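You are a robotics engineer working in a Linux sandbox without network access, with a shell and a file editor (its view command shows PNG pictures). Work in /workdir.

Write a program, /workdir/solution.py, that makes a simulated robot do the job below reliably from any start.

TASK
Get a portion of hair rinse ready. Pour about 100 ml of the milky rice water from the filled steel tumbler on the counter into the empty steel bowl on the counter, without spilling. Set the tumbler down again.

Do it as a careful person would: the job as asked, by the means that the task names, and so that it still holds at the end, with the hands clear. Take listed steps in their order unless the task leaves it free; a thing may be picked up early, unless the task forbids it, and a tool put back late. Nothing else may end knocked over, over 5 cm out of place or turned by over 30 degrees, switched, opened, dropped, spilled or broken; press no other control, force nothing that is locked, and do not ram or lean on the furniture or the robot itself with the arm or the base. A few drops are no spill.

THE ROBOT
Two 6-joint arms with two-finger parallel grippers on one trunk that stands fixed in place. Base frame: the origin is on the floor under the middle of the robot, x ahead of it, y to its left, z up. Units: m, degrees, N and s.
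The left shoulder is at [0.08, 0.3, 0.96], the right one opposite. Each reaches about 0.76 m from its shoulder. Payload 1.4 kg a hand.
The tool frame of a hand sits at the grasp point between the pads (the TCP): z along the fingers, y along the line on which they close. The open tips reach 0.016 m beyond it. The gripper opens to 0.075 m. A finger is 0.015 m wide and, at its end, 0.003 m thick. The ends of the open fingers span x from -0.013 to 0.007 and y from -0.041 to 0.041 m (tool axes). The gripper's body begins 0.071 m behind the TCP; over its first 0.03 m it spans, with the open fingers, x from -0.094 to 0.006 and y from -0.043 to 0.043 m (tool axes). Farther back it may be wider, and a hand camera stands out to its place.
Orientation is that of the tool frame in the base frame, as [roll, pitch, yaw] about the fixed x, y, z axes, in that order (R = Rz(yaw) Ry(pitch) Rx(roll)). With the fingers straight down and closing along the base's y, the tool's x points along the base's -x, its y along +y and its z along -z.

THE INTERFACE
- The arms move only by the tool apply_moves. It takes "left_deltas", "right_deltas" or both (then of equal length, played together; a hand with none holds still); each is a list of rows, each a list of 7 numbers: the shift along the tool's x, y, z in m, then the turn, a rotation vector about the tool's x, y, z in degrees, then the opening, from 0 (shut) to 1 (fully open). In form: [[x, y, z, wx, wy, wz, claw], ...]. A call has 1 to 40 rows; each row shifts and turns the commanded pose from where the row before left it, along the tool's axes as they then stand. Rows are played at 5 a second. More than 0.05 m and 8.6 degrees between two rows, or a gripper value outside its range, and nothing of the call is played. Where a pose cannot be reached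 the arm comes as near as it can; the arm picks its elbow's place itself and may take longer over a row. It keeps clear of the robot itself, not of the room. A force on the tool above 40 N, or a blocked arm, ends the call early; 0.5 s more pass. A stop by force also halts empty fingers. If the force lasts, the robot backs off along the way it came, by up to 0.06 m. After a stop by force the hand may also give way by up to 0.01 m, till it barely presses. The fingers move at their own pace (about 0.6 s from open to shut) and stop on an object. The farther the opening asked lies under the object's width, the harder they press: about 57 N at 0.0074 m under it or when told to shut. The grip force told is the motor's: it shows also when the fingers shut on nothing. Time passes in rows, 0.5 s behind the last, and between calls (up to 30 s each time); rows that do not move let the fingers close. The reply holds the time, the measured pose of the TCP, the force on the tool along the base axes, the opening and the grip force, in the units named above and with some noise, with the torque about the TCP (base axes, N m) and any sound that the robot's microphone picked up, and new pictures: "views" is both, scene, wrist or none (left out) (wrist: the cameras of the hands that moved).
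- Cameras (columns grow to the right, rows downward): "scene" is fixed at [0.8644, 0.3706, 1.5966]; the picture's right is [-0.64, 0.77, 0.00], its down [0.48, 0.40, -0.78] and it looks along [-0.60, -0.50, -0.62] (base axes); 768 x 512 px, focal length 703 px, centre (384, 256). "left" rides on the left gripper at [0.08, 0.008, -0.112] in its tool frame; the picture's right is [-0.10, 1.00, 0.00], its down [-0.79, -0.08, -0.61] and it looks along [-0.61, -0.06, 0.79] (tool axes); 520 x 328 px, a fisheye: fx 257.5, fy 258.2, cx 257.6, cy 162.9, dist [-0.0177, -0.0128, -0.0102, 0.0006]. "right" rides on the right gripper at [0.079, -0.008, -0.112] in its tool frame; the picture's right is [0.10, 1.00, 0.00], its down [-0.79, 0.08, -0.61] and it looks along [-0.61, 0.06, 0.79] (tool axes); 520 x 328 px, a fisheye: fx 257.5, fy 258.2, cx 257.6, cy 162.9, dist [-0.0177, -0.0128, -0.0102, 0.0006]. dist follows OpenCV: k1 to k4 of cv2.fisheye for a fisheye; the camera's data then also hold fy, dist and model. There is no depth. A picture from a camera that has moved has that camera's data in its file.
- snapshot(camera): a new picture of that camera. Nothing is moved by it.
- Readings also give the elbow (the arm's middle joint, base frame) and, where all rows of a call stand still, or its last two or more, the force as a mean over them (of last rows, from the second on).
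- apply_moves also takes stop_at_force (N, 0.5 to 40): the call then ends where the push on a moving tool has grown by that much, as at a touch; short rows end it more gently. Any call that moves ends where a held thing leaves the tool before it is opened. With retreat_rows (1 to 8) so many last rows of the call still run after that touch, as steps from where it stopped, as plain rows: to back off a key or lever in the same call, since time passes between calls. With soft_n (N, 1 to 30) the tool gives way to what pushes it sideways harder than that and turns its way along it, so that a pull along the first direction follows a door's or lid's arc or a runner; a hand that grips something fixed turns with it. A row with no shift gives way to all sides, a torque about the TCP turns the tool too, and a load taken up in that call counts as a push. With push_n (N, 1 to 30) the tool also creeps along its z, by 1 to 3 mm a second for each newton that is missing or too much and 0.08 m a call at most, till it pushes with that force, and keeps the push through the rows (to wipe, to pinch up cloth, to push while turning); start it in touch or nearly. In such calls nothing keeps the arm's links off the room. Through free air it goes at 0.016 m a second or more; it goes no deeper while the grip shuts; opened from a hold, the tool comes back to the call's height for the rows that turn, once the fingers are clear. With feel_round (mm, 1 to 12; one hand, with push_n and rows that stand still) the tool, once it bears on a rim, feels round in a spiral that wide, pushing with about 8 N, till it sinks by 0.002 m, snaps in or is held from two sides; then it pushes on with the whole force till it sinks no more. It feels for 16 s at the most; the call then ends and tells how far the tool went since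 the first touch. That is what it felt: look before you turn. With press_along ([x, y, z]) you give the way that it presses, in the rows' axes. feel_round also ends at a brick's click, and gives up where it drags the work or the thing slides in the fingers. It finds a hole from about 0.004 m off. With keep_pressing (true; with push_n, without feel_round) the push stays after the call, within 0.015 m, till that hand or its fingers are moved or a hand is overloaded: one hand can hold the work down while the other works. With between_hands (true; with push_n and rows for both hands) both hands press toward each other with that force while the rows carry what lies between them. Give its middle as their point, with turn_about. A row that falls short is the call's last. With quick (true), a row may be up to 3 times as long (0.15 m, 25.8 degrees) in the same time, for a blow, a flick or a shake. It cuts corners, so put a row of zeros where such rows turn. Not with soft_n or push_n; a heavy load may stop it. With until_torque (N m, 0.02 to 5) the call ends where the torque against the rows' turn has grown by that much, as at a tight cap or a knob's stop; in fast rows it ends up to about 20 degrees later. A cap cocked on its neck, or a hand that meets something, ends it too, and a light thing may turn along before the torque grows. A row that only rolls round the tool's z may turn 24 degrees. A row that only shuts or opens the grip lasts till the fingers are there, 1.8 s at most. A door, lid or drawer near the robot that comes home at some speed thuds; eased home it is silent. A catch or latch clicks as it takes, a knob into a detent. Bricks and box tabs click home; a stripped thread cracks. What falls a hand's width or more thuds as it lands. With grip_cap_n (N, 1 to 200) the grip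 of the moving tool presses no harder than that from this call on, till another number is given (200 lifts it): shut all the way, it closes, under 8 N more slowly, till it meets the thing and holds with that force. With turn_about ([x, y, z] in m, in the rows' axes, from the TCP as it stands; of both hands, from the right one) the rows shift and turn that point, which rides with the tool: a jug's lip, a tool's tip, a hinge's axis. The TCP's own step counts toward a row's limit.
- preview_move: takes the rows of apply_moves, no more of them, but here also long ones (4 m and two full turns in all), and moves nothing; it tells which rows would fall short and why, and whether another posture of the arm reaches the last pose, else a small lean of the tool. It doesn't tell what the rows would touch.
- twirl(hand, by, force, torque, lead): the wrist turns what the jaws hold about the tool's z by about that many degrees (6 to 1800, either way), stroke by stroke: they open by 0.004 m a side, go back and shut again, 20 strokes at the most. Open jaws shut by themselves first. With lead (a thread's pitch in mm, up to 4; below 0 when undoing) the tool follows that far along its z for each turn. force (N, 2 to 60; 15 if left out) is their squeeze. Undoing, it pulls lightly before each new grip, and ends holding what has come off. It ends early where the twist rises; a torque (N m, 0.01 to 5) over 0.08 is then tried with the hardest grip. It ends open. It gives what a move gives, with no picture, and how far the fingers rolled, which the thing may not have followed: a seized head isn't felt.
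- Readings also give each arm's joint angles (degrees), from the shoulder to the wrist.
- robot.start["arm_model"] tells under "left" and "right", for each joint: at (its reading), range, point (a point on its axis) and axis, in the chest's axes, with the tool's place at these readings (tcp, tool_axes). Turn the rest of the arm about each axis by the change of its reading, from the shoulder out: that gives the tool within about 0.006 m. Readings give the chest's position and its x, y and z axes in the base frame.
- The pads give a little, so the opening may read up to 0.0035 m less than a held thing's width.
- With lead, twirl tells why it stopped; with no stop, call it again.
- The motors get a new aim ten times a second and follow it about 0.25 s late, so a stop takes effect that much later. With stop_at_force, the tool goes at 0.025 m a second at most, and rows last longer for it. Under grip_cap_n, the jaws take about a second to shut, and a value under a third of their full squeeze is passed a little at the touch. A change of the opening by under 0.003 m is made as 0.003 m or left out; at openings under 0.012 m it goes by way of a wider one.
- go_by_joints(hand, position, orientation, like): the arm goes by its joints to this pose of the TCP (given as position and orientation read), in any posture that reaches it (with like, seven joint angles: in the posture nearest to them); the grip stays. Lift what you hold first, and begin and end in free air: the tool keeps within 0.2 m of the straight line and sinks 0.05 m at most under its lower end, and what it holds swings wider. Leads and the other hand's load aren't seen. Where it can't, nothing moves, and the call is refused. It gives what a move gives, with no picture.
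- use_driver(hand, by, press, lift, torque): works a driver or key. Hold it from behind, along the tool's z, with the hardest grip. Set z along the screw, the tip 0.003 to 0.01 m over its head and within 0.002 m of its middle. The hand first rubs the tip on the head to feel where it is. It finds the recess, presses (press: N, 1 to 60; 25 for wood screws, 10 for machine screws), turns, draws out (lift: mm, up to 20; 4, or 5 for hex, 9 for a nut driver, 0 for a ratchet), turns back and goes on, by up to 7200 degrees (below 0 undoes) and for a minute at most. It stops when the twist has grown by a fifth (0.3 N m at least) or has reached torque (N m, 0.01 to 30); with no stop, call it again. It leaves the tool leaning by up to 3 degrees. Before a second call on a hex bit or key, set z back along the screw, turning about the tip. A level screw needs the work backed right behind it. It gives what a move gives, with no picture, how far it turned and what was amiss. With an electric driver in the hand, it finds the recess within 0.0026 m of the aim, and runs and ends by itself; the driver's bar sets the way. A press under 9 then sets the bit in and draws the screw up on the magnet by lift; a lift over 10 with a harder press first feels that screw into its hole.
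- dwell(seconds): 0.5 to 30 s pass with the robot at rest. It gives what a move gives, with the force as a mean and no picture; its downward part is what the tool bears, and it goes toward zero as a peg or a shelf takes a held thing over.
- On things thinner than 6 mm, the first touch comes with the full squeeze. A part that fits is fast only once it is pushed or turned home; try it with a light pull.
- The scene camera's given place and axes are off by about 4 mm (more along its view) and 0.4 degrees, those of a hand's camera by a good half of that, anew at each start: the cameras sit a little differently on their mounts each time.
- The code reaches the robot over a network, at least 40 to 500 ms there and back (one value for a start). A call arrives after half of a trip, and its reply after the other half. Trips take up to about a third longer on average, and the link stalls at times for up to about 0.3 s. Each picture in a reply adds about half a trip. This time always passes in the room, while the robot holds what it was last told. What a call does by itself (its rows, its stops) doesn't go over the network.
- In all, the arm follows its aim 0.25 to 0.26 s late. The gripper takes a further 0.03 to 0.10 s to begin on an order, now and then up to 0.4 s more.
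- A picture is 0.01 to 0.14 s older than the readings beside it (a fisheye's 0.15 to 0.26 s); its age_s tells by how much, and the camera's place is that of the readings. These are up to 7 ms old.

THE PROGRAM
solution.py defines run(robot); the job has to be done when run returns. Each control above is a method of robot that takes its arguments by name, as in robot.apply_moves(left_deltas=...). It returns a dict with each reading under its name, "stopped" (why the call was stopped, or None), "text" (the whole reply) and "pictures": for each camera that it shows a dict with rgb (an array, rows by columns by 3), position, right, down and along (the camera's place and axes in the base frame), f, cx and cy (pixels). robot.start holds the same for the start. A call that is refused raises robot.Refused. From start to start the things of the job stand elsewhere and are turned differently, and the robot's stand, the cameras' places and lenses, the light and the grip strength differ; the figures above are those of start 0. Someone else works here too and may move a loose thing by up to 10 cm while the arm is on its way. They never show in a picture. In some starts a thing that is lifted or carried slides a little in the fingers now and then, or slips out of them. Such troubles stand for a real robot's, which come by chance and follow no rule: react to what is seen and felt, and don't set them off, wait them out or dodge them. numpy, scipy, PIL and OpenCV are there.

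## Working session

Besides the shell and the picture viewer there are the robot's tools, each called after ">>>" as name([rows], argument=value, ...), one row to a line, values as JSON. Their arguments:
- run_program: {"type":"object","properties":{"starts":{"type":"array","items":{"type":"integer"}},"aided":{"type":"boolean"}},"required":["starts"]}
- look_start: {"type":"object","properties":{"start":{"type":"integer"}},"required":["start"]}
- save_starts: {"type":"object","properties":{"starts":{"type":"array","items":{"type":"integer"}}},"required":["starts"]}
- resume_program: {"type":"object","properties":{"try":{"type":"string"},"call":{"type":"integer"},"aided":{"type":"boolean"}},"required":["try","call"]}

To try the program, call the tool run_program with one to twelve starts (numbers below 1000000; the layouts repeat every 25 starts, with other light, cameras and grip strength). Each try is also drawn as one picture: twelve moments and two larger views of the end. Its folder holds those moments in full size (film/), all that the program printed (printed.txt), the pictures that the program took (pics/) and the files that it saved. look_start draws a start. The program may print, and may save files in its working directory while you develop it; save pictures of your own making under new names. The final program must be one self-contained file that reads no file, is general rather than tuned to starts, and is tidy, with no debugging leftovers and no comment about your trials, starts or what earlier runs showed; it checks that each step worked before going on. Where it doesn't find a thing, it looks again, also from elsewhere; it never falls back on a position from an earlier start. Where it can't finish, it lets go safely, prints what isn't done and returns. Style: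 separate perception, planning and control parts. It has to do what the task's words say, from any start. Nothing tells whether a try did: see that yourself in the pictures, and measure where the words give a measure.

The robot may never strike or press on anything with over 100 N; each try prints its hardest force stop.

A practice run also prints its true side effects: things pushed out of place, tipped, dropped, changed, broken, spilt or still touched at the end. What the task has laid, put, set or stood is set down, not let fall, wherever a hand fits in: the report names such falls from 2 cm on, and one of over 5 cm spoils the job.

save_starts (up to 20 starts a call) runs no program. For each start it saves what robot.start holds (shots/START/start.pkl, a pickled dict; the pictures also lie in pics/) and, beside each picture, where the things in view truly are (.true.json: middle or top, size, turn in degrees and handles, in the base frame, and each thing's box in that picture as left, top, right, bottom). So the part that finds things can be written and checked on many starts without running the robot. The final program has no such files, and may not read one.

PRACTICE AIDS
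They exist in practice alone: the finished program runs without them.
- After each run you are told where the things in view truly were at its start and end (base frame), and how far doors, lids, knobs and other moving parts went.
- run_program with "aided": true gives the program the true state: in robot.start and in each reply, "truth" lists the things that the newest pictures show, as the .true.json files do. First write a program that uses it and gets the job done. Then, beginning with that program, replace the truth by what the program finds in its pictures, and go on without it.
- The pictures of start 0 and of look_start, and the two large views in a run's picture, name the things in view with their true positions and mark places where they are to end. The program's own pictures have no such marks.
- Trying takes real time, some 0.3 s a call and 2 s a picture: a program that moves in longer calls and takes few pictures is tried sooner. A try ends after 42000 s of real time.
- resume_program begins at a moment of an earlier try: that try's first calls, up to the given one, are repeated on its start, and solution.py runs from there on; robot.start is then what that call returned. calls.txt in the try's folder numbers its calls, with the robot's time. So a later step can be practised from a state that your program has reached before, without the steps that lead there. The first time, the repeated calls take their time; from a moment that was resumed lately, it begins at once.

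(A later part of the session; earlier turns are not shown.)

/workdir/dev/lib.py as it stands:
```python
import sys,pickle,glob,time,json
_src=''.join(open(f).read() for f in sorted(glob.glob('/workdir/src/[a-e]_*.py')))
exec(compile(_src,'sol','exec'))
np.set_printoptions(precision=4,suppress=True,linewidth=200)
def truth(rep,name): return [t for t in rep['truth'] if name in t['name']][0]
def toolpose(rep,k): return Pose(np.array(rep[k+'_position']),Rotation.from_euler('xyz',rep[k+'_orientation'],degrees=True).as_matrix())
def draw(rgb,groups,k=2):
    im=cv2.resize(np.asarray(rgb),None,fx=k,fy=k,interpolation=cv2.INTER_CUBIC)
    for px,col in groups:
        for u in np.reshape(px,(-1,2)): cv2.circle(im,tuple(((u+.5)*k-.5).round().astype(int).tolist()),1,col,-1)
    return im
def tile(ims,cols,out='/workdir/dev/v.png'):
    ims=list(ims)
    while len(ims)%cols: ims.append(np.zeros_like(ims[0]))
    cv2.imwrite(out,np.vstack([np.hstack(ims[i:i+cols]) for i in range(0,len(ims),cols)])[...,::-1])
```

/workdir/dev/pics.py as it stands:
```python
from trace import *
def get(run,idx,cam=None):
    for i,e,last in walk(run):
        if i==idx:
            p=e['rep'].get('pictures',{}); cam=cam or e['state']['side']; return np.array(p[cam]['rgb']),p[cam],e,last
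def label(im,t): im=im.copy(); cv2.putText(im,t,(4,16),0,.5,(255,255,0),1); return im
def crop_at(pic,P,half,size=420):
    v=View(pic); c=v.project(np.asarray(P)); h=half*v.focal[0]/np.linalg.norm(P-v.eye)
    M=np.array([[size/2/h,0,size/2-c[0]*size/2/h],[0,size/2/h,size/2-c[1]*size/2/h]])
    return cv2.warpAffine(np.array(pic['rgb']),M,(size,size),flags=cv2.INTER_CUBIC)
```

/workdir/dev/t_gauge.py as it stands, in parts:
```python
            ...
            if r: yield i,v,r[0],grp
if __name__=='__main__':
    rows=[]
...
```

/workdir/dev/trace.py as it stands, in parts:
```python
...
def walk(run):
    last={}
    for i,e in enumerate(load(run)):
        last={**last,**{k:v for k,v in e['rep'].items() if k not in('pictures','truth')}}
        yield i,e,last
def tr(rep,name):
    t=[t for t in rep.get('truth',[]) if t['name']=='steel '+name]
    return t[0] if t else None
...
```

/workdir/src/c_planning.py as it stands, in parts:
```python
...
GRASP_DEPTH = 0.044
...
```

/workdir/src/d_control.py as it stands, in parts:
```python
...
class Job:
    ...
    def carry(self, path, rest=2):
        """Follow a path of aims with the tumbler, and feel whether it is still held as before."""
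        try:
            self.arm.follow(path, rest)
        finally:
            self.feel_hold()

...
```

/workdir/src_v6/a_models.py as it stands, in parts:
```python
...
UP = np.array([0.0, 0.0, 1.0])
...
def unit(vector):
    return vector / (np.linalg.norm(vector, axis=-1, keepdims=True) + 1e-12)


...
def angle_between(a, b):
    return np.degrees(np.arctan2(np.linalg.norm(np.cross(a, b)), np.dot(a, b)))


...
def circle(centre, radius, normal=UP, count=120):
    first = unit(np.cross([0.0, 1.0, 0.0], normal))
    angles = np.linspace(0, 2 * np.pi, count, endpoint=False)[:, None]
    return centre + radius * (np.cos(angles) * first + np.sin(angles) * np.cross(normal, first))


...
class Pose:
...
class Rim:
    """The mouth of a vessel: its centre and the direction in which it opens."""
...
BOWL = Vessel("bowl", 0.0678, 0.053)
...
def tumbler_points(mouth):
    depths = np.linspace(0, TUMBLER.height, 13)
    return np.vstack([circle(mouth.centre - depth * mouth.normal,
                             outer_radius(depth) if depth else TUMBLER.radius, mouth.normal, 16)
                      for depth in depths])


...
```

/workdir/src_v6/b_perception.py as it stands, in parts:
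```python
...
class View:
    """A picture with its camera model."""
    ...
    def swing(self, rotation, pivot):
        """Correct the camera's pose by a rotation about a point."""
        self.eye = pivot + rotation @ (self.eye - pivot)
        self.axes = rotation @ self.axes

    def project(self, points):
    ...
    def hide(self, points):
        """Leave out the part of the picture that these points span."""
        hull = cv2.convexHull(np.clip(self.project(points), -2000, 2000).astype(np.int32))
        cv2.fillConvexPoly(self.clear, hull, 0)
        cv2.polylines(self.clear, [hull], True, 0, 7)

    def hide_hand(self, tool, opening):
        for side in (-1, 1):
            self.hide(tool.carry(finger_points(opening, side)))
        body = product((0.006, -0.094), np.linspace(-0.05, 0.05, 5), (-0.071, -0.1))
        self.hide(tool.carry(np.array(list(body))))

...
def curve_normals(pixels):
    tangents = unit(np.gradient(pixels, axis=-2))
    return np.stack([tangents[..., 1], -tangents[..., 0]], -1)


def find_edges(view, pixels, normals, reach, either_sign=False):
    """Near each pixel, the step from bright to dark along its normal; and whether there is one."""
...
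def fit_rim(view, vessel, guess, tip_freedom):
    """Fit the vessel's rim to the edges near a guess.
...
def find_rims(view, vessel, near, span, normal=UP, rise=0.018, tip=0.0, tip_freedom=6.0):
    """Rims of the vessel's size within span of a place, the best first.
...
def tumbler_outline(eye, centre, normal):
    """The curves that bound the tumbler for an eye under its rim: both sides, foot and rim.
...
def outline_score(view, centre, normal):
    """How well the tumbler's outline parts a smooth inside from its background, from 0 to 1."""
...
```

View /workdir/dev/v.png

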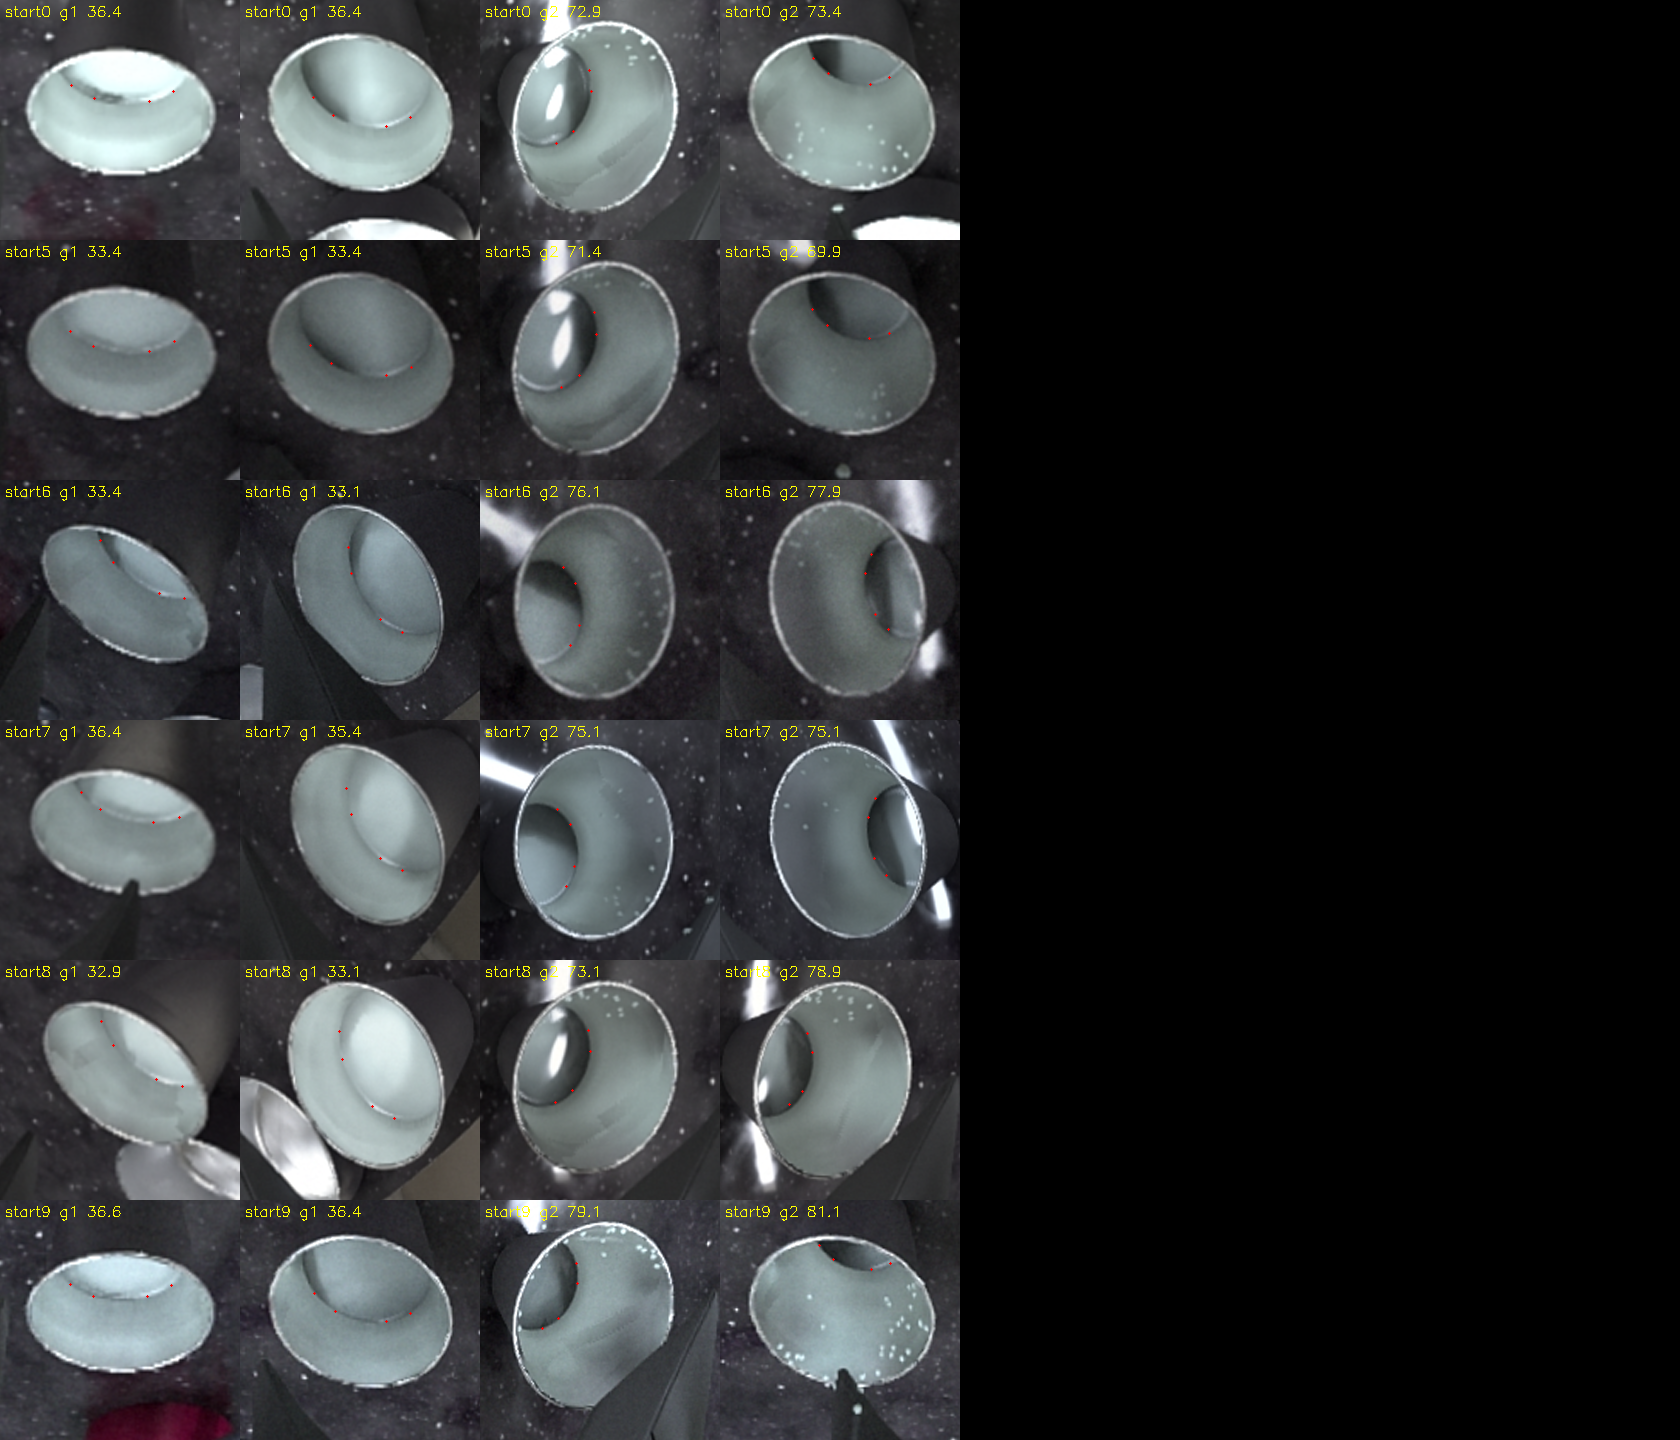

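```bash
cd /workdir/dev; python3 trace.py 007_start9 14 999 | grep -v "inspect\|scan_sc" | cut -c1-130; echo; python3 trace.py 007_start7 45 999 | grep -v "inspect\|scan_sc"| cut -c1-130;  echo; python3 trace.py 007_start8 18 38 | grep -v "inspect\|scan_sc"| cut -c1-130
```

```text
14 32s take r [ 417 -183 1023] w75.2 Fz1 T [0.473, -0.17, 0.928] 0 dB [ 4 -4 -7]
16 36s take r [ 422 -178  931] w75.2 Fz2 T [0.473, -0.17, 0.928] 0 dB [ 4 -4 -7]
17 36s take r [ 422 -178  931] w75.2 Fz2 T [0.473, -0.17, 0.928] 0 dB [ 4 -4 -7]
18 37s take r [ 428 -182  933] w75.2 Fz-1 T [0.473, -0.17, 0.928] 0 dB [ 4 -4 -7]
19 39s take r [ 447 -174  939] w75.2 Fz-3 T [0.473, -0.17, 0.928] 0 dB [ 4 -4 -7]
20 40s take r [ 462 -170  937] w75.2 Fz-2 T [0.473, -0.17, 0.928] 0 dB [ 4 -4 -7]
21 41s take r [ 474 -165  938] w75.2 Fz-0 T [0.473, -0.17, 0.928] 0 dB [ 4 -4 -7]
22 43s take/grip r [ 475 -165  938] w63.2 Fz-0 T [0.473, -0.169, 0.928] 1 dB [ 4 -4 -7]
23 45s take r [ 472 -167  948] w63.2 Fz-5 tilt 1.4 true 2 dpos [-3 -3 -6] dB [ 4 -4 -7]
24 48s take r [ 473 -168 1022] w63.2 Fz-5 tilt 0.3 true 1 dpos [-3 -2 -7] dB [ 4 -4 -7]
25 54s pour/approach_bowl r [ 461  115 1051] w63.2 Fz-4 tilt 33.5 true 37 dpos [ 2 -6 -7] dB [ 4 -4 -7]
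26 54s pour/approach_bowl/see_bowl r [ 461  115 1051] w63.2 Fz-4 tilt 33.5 true 37 dpos [ 2 -6 -7] dB [ 4 -4 -7]
27 57s pour/approach_bowl r [ 443  151 1023] w63.2 Fz-4 tilt 40.3 true 44 dpos [ 2 -6 -6] dB [ 2 -5 -9]
28 57s pour/approach_bowl/see_bowl r [ 443  151 1023] w63.2 Fz-4 tilt 40.3 true 44 dpos [ 2 -6 -6] dB [ 2 -5 -9]
29 59s pour r [ 424  186 1018] w63.2 Fz-6 tilt 40.9 true 45 dpos [ 3 -6 -7] dB [  5  -6 -10]
30 61s pour r [ 417  197 1014] w63.2 Fz-7 tilt 40.3 true 44 dpos [ 3 -6 -6] dB [  5  -6 -10]
31 66s pour r [ 432  186 1005] w63.2 Fz-0 tilt 64.8 true 69 dpos [ 2 -5 -5] dB [  5  -6 -10]
32 69s pour r [434 180 999] w63.2 Fz1 tilt 70.6 true 75 dpos [ 3 -4 -6] dB [  5  -6 -10]
33 70s pour r [434 180 999] w63.2 Fz1 tilt 70.6 true 75 dpos [ 3 -4 -6] dB [  5  -6 -10]
34 74s pour r [ 413  196 1018] w63.2 Fz-2 tilt 41.5 true 45 dpos [ 0 -4 -7] dB [  5  -6 -10]
35 78s pour r [ 456  122 1031] w63.2 Fz1 tilt 31.6 true 35 dpos [ 1 -5 -7] dB [  5  -6 -10]
36 78s pour/see_bowl r [ 456  122 1031] w63.2 Fz1 tilt 31.6 true 35 dpos [ 1 -5 -7] dB [  5  -6 -10]
37 84s put_down r [ 475 -163 1017] w63.2 Fz0 tilt 1.0 true 1 dpos [-3 -2 -6] dB [ 1 -5 -8]
38 85s put_down r [ 474 -165  979] w63.2 Fz1 tilt 1.0 true 1 dpos [-2 -3 -6] dB [ 1 -5 -8]
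39 87s put_down r [ 476 -164  951] w63.2 Fz2 tilt 0.4 true 1 dpos [-2 -4 -6] dB [ 1 -5 -8]
40 88s put_down/lower_onto_counter r [ 476 -164  946] w63.2 Fz1 tilt 0.3 true 1 dpos [-2 -3 -6] dB [ 1 -5 -8]
41 90s put_down/lower_onto_counter r [ 476 -164  942] w63.2 Fz1 tilt 0.3 true 1 dpos [-2 -3 -6] dB [ 1 -5 -8]
42 91s put_down/lower_onto_counter r [ 477 -164  938] w63.2 Fz1 tilt 0.4 true 1 dpos [-1 -4 -6] dB [ 1 -5 -8]
43 92s put_down/lower_onto_counter r [ 478 -164  938] w63.2 Fz-1 tilt 0.8 true 2 dpos [-1 -4 -6] dB [ 1 -5 -8]
44 93s put_down/lower_onto_counter r [ 480 -163  938] w63.2 Fz2 tilt 1.4 true 2 dpos [-1 -4 -6] dB [ 1 -5 -8]
45 94s put_down/lower_onto_counter r [ 480 -163  939] w63.2 Fz-3 tilt 1.4 true 2 dpos [-1 -4 -7] dB [ 1 -5 -8]
46 96s put_down/grip r [ 479 -164  937] w75.2 Fz-2 T [0.48, -0.168, 0.928] 0 dB [ 1 -5 -8]
47 99s put_down/back_away r [ 418 -185 1016] w75.2 Fz-3 T [0.48, -0.168, 0.928] 0 dB [ 1 -5 -8]
52 117s use r [ 288 -461 1068] w75.2 Fz-2 T [0.48, -0.168, 0.928] 0 dB [ 1 -5 -8]

45 92s take l [489 -68 926] w74.9 Fz2 T [0.53, -0.122, 0.928] 0 dB [ 1 -4  6]
46 92s take l [489 -68 926] w74.9 Fz2 T [0.53, -0.122, 0.928] 0 dB [ 1 -4  6]
47 94s take l [503 -79 915] w74.9 Fz-0 T [0.53, -0.122, 0.928] 0 dB [ 1 -4  6]
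48 95s take l [519 -92 919] w74.9 Fz-1 T [0.53, -0.122, 0.928] 0 dB [ 1 -4  6]
49 96s take l [ 530 -102  920] w74.9 Fz-1 T [0.53, -0.122, 0.928] 0 dB [ 1 -4  6]
50 98s take l [ 538 -109  919] w74.9 Fz0 T [0.53, -0.122, 0.928] 0 dB [ 1 -4  6]
51 100s take/grip l [ 538 -109  920] w62.6 Fz0 T [0.531, -0.122, 0.928] 1 dB [ 1 -4  6]
52 102s take l [ 538 -111  928] w62.6 Fz-2 tilt 1.2 true 2 dpos [ -7 -10  10] dB [ 1 -4  6]
53 105s take l [ 542 -117  993] w62.6 Fz-4 tilt 0.8 true 1 dpos [ -8 -10  10] dB [ 1 -4  6]
54 112s pour/approach_bowl l [ 512  272 1053] w60.5 Fz-2 tilt 28.8 true 31 dpos [ 2 -8 17] dB [ 1 -4  6]
55 112s pour/approach_bowl/see_bowl l [ 512  272 1053] w60.5 Fz-2 tilt 28.8 true 31 dpos [ 1 -6 12] dB [ 1 -4  6]
56 115s pour/approach_bowl l [ 526  263 1009] w60.5 Fz-0 tilt 38.9 true 41 dpos [ 1 -4  9] dB [-2 -6 11]
57 115s pour/approach_bowl/see_bowl l [ 526  263 1009] w60.5 Fz-0 tilt 38.9 true 41 dpos [ 1 -4  9] dB [-2 -6 11]
58 118s pour l [551 227 982] w60.5 Fz-3 tilt 40.9 true 43 dpos [ 2 -4  7] dB [ 0 -5 11]
59 119s pour l [560 213 989] w60.5 Fz-4 tilt 39.8 true 42 dpos [ 1 -4  8] dB [ 0 -5 11]
60 124s pour l [557 234 985] w58.8 Fz-2 tilt 63.7 true 65 dpos [ 5 -8  4] dB [ 0 -5 11]
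61 127s pour l [550 243 976] w58.4 Fz0 tilt 69.8 true 71 dpos [ 3 -4  0] dB [ 0 -5 11]
62 129s pour l [550 243 976] w58.4 Fz-1 tilt 69.8 true 71 dpos [ 3 -4  0] dB [ 0 -5 11]
63 133s pour l [557 214 994] w58.4 Fz-0 tilt 42.1 true 43 dpos [ 4 -9  7] dB [ 0 -5 11]
64 136s pour l [ 511  285 1006] w57.4 Fz0 tilt 31.4 true 34 dpos [  6 -10  15] dB [ 0 -5 11]
65 136s pour/see_bowl l [ 511  285 1006] w57.4 Fz0 tilt 31.4 true 34 dpos [ 5 -8 12] dB [ 0 -5 11]
66 143s put_down l [ 535 -100  974] w56.3 Fz-2 tilt 2.0 true 8 dpos [ -2 -13  18] dB [-2 -6 11]
67 145s put_down l [ 538 -110  944] w56.3 Fz0 tilt 0.9 true 6 dpos [ -2 -14  15] dB [-2 -6 11]
68 147s put_down l [ 536 -109  915] w56.3 Fz1 tilt 0.2 true 7 dpos [ -1 -14  14] dB [-2 -6 11]
69 148s put_down/lower_onto_counter l [ 536 -109  912] w56.3 Fz-1 tilt 0.2 true 7 dpos [ -1 -14  15] dB [-2 -6 11]
70 150s put_down/lower_onto_counter l [ 534 -108  906] w56.3 Fz1 tilt 0.5 true 7 dpos [ -2 -14  15] dB [-2 -6 11]
71 151s put_down/lower_onto_counter l [ 534 -108  903] w56.3 Fz2 tilt 0.4 true 7 dpos [ -1 -13  15] dB [-2 -6 11]
72 152s put_down/lower_onto_counter l [ 535 -108  901] w56.3 Fz1 tilt 0.3 true 7 dpos [ -1 -14  15] dB [-2 -6 11]
73 153s put_down/lower_onto_counter l [ 537 -108  901] w56.3 Fz2 tilt 0.6 true 6 dpos [ -2 -14  15] dB [-2 -6 11]
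74 154s put_down/lower_onto_counter l [ 536 -110  901] w56.3 Fz0 tilt 0.6 true 6 dpos [ -2 -13  15] dB [-2 -6 11]
75 156s put_down/grip l [ 536 -110  900] w74.9 Fz0 T [0.532, -0.121, 0.928] 0 dB [-2 -6 11]
76 160s put_down/back_away l [ 494  -77 1015] w74.9 Fz-2 T [0.532, -0.121, 0.928] 0 dB [-2 -6 11]
82 182s use l [ 291  457 1113] w74.9 Fz0 T [0.532, -0.121, 0.928] 0 dB [-2 -6 11]

18 41s take r [ 530 -118  947] w75.0 Fz2 T [0.575, -0.099, 0.928] 0 dB [  6  -9 -16]
19 42s take r [ 544 -108  946] w75.0 Fz0 T [0.575, -0.099, 0.928] 0 dB [  6  -9 -16]
20 43s take r [ 560 -102  951] w75.0 Fz-0 T [0.575, -0.099, 0.928] 0 dB [  6  -9 -16]
21 45s take r [571 -98 948] w75.0 Fz-0 T [0.575, -0.099, 0.928] 0 dB [  6  -9 -16]
22 47s take/grip r [572 -97 948] w63.8 Fz1 T [0.577, -0.103, 0.928] 0 dB [  6  -9 -16]
23 49s take r [567 -98 951] w63.8 Fz-5 tilt 1.8 true 2 dpos [  6  -5 -19] dB [  6  -9 -16]
24 52s take r [ 567  -95 1031] w63.8 Fz-5 tilt 0.5 true 0 dpos [  6  -5 -19] dB [  6  -9 -16]
25 56s pour/approach_bowl r [ 627  -49 1057] w63.8 Fz-5 tilt 29.5 true 29 dpos [  4  -5 -21] dB [  6  -9 -16]
26 56s pour/approach_bowl/see_bowl r [ 627  -49 1057] w63.8 Fz-5 tilt 29.5 true 29 dpos [  4  -5 -21] dB [  6  -9 -16]
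27 60s pour/approach_bowl r [ 625  -22 1032] w63.8 Fz-4 tilt 37.1 true 37 dpos [  5  -5 -23] dB [  3  -5 -21]
28 60s pour/approach_bowl/see_bowl r [ 625  -22 1032] w63.8 Fz-4 tilt 37.1 true 37 dpos [  5  -5 -23] dB [  3  -5 -21]
29 62s pour r [ 614   14 1028] w63.8 Fz-4 tilt 38.0 true 38 dpos [  6  -5 -23] dB [  4  -6 -23]
30 64s pour r [ 612   29 1029] w63.8 Fz-2 tilt 37.4 true 38 dpos [  6  -6 -25] dB [  4  -6 -23]
31 69s pour r [ 626   15 1022] w63.8 Fz1 tilt 62.8 true 64 dpos [ 12  -4 -26] dB [  4  -6 -23]
32 73s pour r [ 626    8 1013] w62.1 Fz1 tilt 67.9 true 70 dpos [ 15   0 -26] dB [  4  -6 -23]
33 75s pour r [ 627    7 1013] w61.9 Fz1 tilt 67.9 true 70 dpos [ 17  -3 -27] dB [  4  -6 -23]
34 80s pour r [ 609   27 1029] w60.5 Fz-2 tilt 38.3 true 41 dpos [  8   1 -25] dB [  4  -6 -23]
35 83s pour r [ 636  -52 1038] w60.5 Fz-0 tilt 29.0 true 31 dpos [  7   1 -26] dB [  4  -6 -23]
36 83s pour/see_bowl r [ 636  -52 1038] w60.5 Fz-0 tilt 29.0 true 31 dpos [  7   1 -26] dB [  4  -6 -23]
37 88s put_down r [ 570  -98 1021] w60.5 Fz-0 tilt 0.3 true 5 dpos [ 10  -1 -22] dB [  1  -3 -22]
38 90s put_down r [573 -99 989] w60.5 Fz-0 tilt 1.1 true 3 dpos [ 11   0 -21] dB [  1  -3 -22]
```

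```bash
cd /workdir/dev; cat > t_lean.py <<'EOF'
from pics import *
import os
ims=[]
for d in sorted(sum((glob.glob('/workdir/runs/'+a) for a in sys.argv[1:]),[])):
    run=os.path.basename(d); o=run; row=[]
    for i,e,l in walk(run):
        if e['tag'].endswith('see_bowl') and e['kind']=='snap':
            st=e['state']; k=st['side']; P=toolpose(l,k); P=Pose(P.position,st['lean']@P.axes)
            v=View(e['rep']['pictures'][k]); v.swing(st['lean'],P.position); v.hide_hand(P,l[k+'_width'])
            m=Rim(P.carry(st['mouth'][0]),P.axes@st['mouth'][1]); v.hide(tumbler_points(m)); t=tr(e['rep'],'tumbler')
            r=find_rims(v,BOWL,st['places']['bowl'],.04,tip=6.,tip_freedom=6.)
            if not r: o+=' | none'; continue
            rim,sight,on=fit_rim(v,BOWL,r[0],6.)
            el=np.degrees(np.arcsin(unit(v.eye-rim.centre)@rim.normal))
            o+=f" | read {angle_between(m.normal,UP):.1f} seen {angle_between(m.normal,rim.normal):.1f} true {t and t['tilt']} n{np.degrees(rim.normal[:2]).round(1)} on {on.mean():.2f} e{el:.0f} w{l[k+'_width']*1000:.1f}"
            px=v.project(circle(rim.centre,BOWL.radius,rim.normal))
            row.append(label(draw(e['rep']['pictures'][k]['rgb'],[(px[on],(0,255,0)),(px[~on],(255,0,0))],1),f'{run} {i}'))
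    print(o); ims+=(row+[np.zeros_like(row[0])]*3)[:3]
print(t)
tile(ims[-12:],3)
EOF
python3 t_lean.py '006*' '007*'
```

```text
006_start0 | read 31.5 seen 32.6 true 31 n[ 0.5 -1. ] on 0.82 e27 w64.4 | read 40.3 seen 41.3 true 40 n[ 0.1 -1.1] on 0.57 e31 w64.4
006_start1 | read 29.2 seen 31.6 true 31 n[0.7 2.8] on 1.00 e30 w61.7 | read 41.2 seen 43.0 true 43 n[0.6 2. ] on 0.45 e27 w61.7
006_start2 | read 26.7 seen 26.2 true 26 n[-1.1 -0.9] on 0.71 e24 w61.2 | read 37.3 seen 36.8 true 37 n[-0.9 -0.8] on 0.68 e30 w61.2
007_start0 | read 31.5 seen 32.7 true 31 n[ 0.8 -1. ] on 0.82 e26 w64.4 | read 40.3 seen 41.5 true 40 n[ 0.1 -1.2] on 0.53 e30 w64.4 | read 31.2 seen 32.3 true 30 n[ 0.5 -1. ] on 0.61 e25 w64.4
007_start5 | read 29.2 seen 29.0 true 30 n[0.1 0.2] on 0.81 e26 w62.2 | read 38.0 seen 37.4 true 38 n[-0.2  0.6] on 0.55 e28 w62.2 | read 29.4 seen 29.5 true 30 n[ 0.2 -0.1] on 0.83 e26 w62.2
007_start6 | read 27.2 seen 26.2 true 29 n[ 0.8 -1. ] on 0.79 e26 w63.6 | read 36.5 seen 35.3 true 38 n[ 1.2 -1. ] on 0.72 e28 w63.6 | read 29.3 seen 28.3 true 31 n[ 0.9 -0.9] on 0.80 e25 w63.6
007_start7 | read 28.8 seen 28.7 true 31 n[2.5 0.6] on 0.99 e33 w60.5 | read 38.9 seen 38.4 true 41 n[2.5 0.1] on 0.70 e28 w60.5 | read 31.4 seen 31.4 true 34 n[2.5 0.7] on 0.88 e24 w57.4
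007_start8 | read 29.5 seen 30.3 true 29 n[ 0.3 -0.9] on 0.99 e26 w63.8 | read 37.1 seen 38.1 true 37 n[ 0.2 -1.1] on 0.80 e26 w63.8 | read 29.0 seen 29.8 true 31 n[ 0.3 -0.7] on 0.92 e23 w60.5
007_start9 | read 33.5 seen 35.9 true 37 n[ 2.4 -0.9] on 0.78 e30 w63.2 | read 40.3 seen 41.2 true 44 n[ 0.3 -1. ] on 0.35 e31 w63.2 | read 31.6 seen 34.2 true 35 n[ 2.5 -1.2] on 0.51 e27 w63.2
{'name': 'steel tumbler', 'centre': [0.459, 0.115, 1.021], 'size': [0.069, 0.067, 0.095], 'yaw': -108.0, 'tilt': 35, 'foot_top_z': [0.955, 1.086]}
```

View /workdir/dev/v.png

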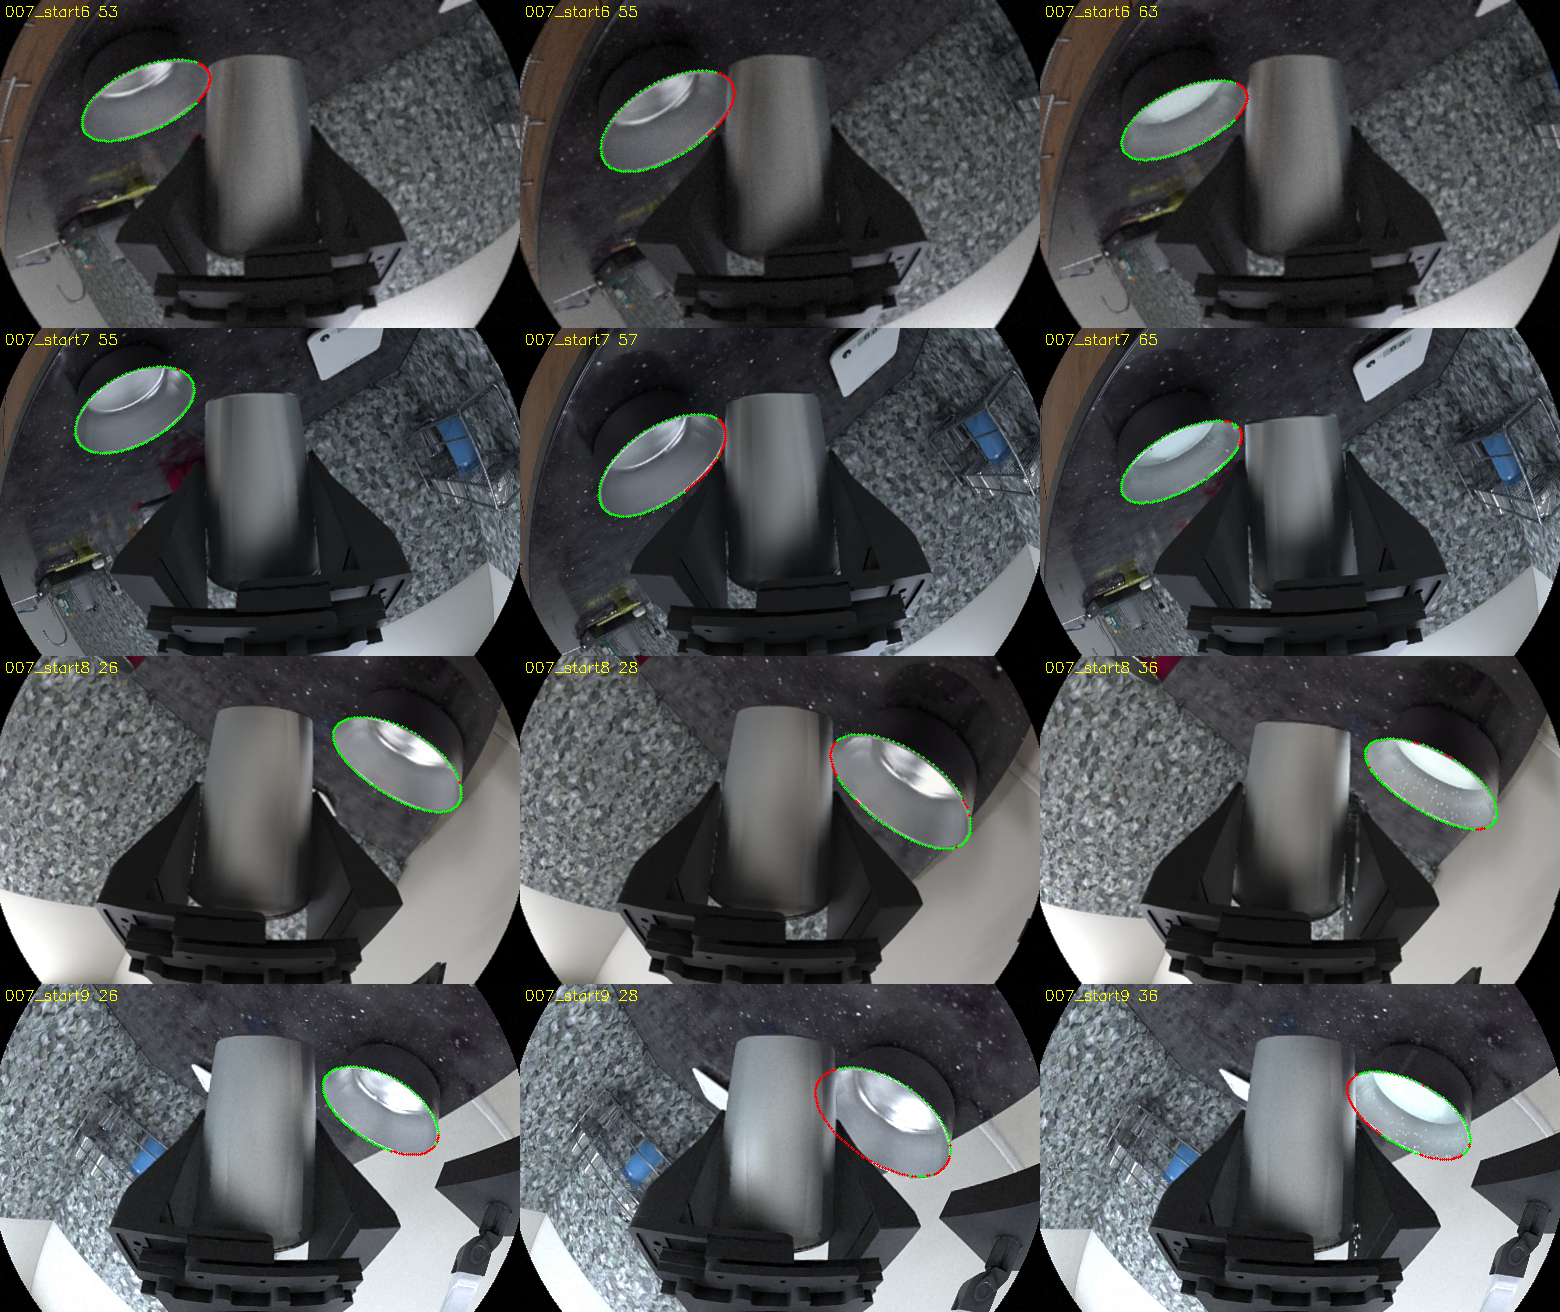

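```bash
cd /workdir/dev; cat > t_roll.py <<'EOF'
from pics import *
import os
def refine(view,guess,tool,sig=(.004,.003,.01,1.5,5.)):
    side=tool.axes[:,1]; side=unit(side-(side@guess.normal)*guess.normal); fwd=np.cross(side,guess.normal)
    F=np.array([fwd,side,guess.normal]); mid=guess.centre-guess.normal*GRASP_DEPTH; sig=np.array(sig)
    def rim(c):
        c=c*sig; n=unit(guess.normal+np.radians(c[...,3:])@F[:2]); return mid+c[...,:3]@F+n*GRASP_DEPTH,n
    def drawn(c): return view.project(tumbler_outline(view.eye,*rim(c)))
    # coarse
    random=np.random.default_rng(0); ch=random.normal(size=(1500,5))*.7
    for stage in range(6):
        sc=outline_score(view,*rim(ch)); order=np.argsort(.006*np.sum(ch**2,1)-sc); el=ch[order[:30]]; best=sc[order[0]]
        ch=np.vstack([el,np.repeat(el,15,0)+random.normal(size=(450,5))*.25*.65**stage])
    c=el[0]; c0=c*sig
    for reach in (2.5,1.5,1.5):
        px=drawn(c); nr=curve_normals(px).reshape(-1,2); px=px.reshape(-1,2)
        ed,found=find_edges(view,px,nr,reach,True)
        c=least_squares(lambda t:np.r_[np.sum((drawn(t).reshape(-1,2)-ed)*nr,1)[found],t*.7],c,loss='cauchy',f_scale=.6).x
    px=drawn(c).reshape(-1,2); on=found&(np.abs(np.sum((px-ed)*nr,1))<.7)
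    return Rim(*rim(c)),c*sig,c0,best,px,on
if __name__=='__main__':
  ims=[]; E=[]
  for d in sorted(sum((glob.glob('/workdir/runs/'+a) for a in sys.argv[1:]),[])):
    run=os.path.basename(d); row=[]
    for i,e,l in walk(run):
        if e['tag'].endswith('see_bowl') and e['kind']=='snap':
            st=e['state']; k=st['side']; P=toolpose(l,k); P=Pose(P.position,st['lean']@P.axes)
            v=View(e['rep']['pictures'][k]); v.swing(st['lean'],P.position); v.hide_hand(P,l[k+'_width'])
            m=Rim(P.carry(st['mouth'][0]),P.axes@st['mouth'][1]); t=tr(e['rep'],'tumbler')
            m2,c,c0,sc,px,on=refine(v,m,P)
            v.hide(tumbler_points(m))
            r=find_rims(v,BOWL,st['places']['bowl'],.04,tip=6.,tip_freedom=6.)
            if not r: continue
            rim,sight,onb=fit_rim(v,BOWL,r[0],6.)
            a=[angle_between(m.normal,UP),angle_between(m.normal,rim.normal),angle_between(m2.normal,rim.normal)]; E.append(np.array(a)-t['tilt'])
            print(f"{run} {i} err {E[-1].round(1)} shift {(c[:3]*1000).round(1)} pitch,roll {c[3:].round(1)} coarse {c0[3:].round(1)} sc {sc:.2f} on {on.reshape(4,-1).sum(1)} onb {onb.mean():.2f} w{l[k+'_width']*1000:.1f}")
            im=draw((255*(np.array(e['rep']['pictures'][k]['rgb'])/255)**.6).astype(np.uint8),[(px[on],(0,255,0)),(px[~on],(255,0,0))],2)[60:600,340:720]
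            row.append(label(im,f'{run} {i}'))
    ims+=row[:1]+row[-1:]
  E=np.array(E); print(E.mean(0),E.std(0))
  tile(ims[-10:],5)
EOF
python3 t_roll.py '006*' '007*'
```

```text
006_start0 24 err [0.5 1.6 2.3] shift [3.  2.2 1.6] pitch,roll [ 3.2 -1. ] coarse [-0.3 -1.5] sc 0.80 on [ 9 16 32 19] onb 0.82 w64.4
006_start0 26 err [0.3 1.3 2.1] shift [2.8 2.6 1.2] pitch,roll [ 3.4 -1.3] coarse [ 0.8 -0.4] sc 0.71 on [11 17 30 22] onb 0.57 w64.4
006_start1 24 err [-1.8  0.6  0.6] shift [ 5.8 -2.2 -3.4] pitch,roll [0.3 0.1] coarse [-0.1 -0.3] sc 0.73 on [14 13 30 23] onb 1.00 w61.7
006_start1 26 err [-1.8 -0.   0.2] shift [ 6.3 -2.2 -3.1] pitch,roll [ 0.3 -0. ] coarse [-0.7 -0.3] sc 0.65 on [11  6 32 21] onb 0.45 w61.7
006_start2 66 err [ 0.7  0.2 -1.6] shift [ 4.2 -0.7  5.8] pitch,roll [-3.2  0.2] coarse [-2.2 -0.5] sc 0.65 on [ 5  7 27  3] onb 0.71 w61.2
006_start2 68 err [ 0.3 -0.2 -1.6] shift [ 4.3 -0.6  6.4] pitch,roll [-2.2  0.4] coarse [-1.2  0.8] sc 0.78 on [10  9 32  2] onb 0.68 w61.2
007_start0 26 err [0.5 1.7 0.4] shift [-0.5  2.9  3. ] pitch,roll [ 0.7 -1.9] coarse [-0.4 -1.6] sc 0.79 on [ 6 16 27  0] onb 0.82 w64.4
007_start0 28 err [0.3 1.5 0.6] shift [0.5 2.7 2.9] pitch,roll [ 1.3 -1.9] coarse [ 0.1 -3.5] sc 0.82 on [ 7 15 28  1] onb 0.53 w64.4
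007_start0 36 err [1.2 2.3 1.4] shift [0.5 3.  3. ] pitch,roll [ 0.9 -1.7] coarse [-0.1 -1.8] sc 0.76 on [ 8 15 31  0] onb 0.61 w64.4
007_start5 26 err [-0.8 -1.  -0.8] shift [ 5.9 -0.3 -1.7] pitch,roll [0.5 0. ] coarse [-1.9 -0.6] sc 0.69 on [ 9 11 24  4] onb 0.81 w62.2
007_start5 28 err [-0.  -0.6 -0.4] shift [ 8.9 -0.3 -2.3] pitch,roll [-1.6  1.1] coarse [-3.4  1.9] sc 0.74 on [ 5 13 28 14] onb 0.55 w62.2
007_start5 36 err [-0.6 -0.5  0.3] shift [ 6.3 -0.  -1.6] pitch,roll [0.9 0.3] coarse [-0.6  0.8] sc 0.74 on [12 12 29  9] onb 0.83 w62.2
007_start6 53 err [-1.8 -2.8 -0.4] shift [4.4 0.2 2.4] pitch,roll [ 0.2 -2.6] coarse [-0.4 -0.1] sc 0.78 on [ 6 12 32  2] onb 0.79 w63.6
007_start6 55 err [-1.5 -2.7 -0.1] shift [4.5 0.7 2.2] pitch,roll [ 0.3 -2.8] coarse [-0.9 -1.4] sc 0.77 on [ 9 11 30  2] onb 0.72 w63.6
007_start6 63 err [-1.7 -2.7 -0.5] shift [4.1 0.6 2.5] pitch,roll [-0.6 -2.8] coarse [-1.1 -2.3] sc 0.75 on [ 7 10 32  0] onb 0.80 w63.6
007_start7 55 err [-2.2 -2.3 -1. ] shift [ 3.9 -0.1  0.4] pitch,roll [ 0.5 -1.2] coarse [ 0.7 -1.2] sc 0.80 on [ 6 10 28  0] onb 0.99 w60.5
007_start7 57 err [-2.1 -2.6 -1.1] shift [ 4.3 -0.8  0. ] pitch,roll [ 0.5 -1.4] coarse [ 1.2 -0.6] sc 0.77 on [10  8 28  0] onb 0.70 w60.5
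007_start7 65 err [-2.6 -2.6 -2. ] shift [ 5.4 -0.9  3.2] pitch,roll [ 1.1 -0.1] coarse [ 0.2 -0.3] sc 0.73 on [ 4  5 28  0] onb 0.88 w57.4
007_start8 26 err [0.5 1.3 0.8] shift [ 2. -0.  2.] pitch,roll [ 0.9 -0.8] coarse [-0.5 -1.7] sc 0.83 on [11 11 32  1] onb 0.99 w63.8
007_start8 28 err [0.1 1.1 0.4] shift [2.3 0.1 2.3] pitch,roll [ 0.9 -1. ] coarse [ 0.1 -0.8] sc 0.78 on [11 12 26  1] onb 0.80 w63.8
007_start8 36 err [-2.  -1.2  0.1] shift [ 7.9 -0.3 -1.3] pitch,roll [ 5.5 -0.9] coarse [ 0.5 -0.6] sc 0.85 on [ 9 10 31  0] onb 0.92 w60.5
007_start9 26 err [-3.5 -1.1  1.9] shift [1.8 1.4 2.8] pitch,roll [3.7 1.4] coarse [0.  0.6] sc 0.82 on [11 12 27  0] onb 0.78 w63.2
007_start9 28 err [-3.7 -2.8 -0.3] shift [5.1 0.8 2.1] pitch,roll [3. 1.] coarse [-0.4  1.9] sc 0.84 on [ 9 12 27  2] onb 0.35 w63.2
007_start9 36 err [-3.4 -0.8  2.2] shift [5.2 1.  1.9] pitch,roll [3.4 1.4] coarse [-0.5  1.4] sc 0.82 on [10 11 29  2] onb 0.51 w63.2
[-1.0374 -0.5047  0.142 ] [1.4422 1.6612 1.1979]
```

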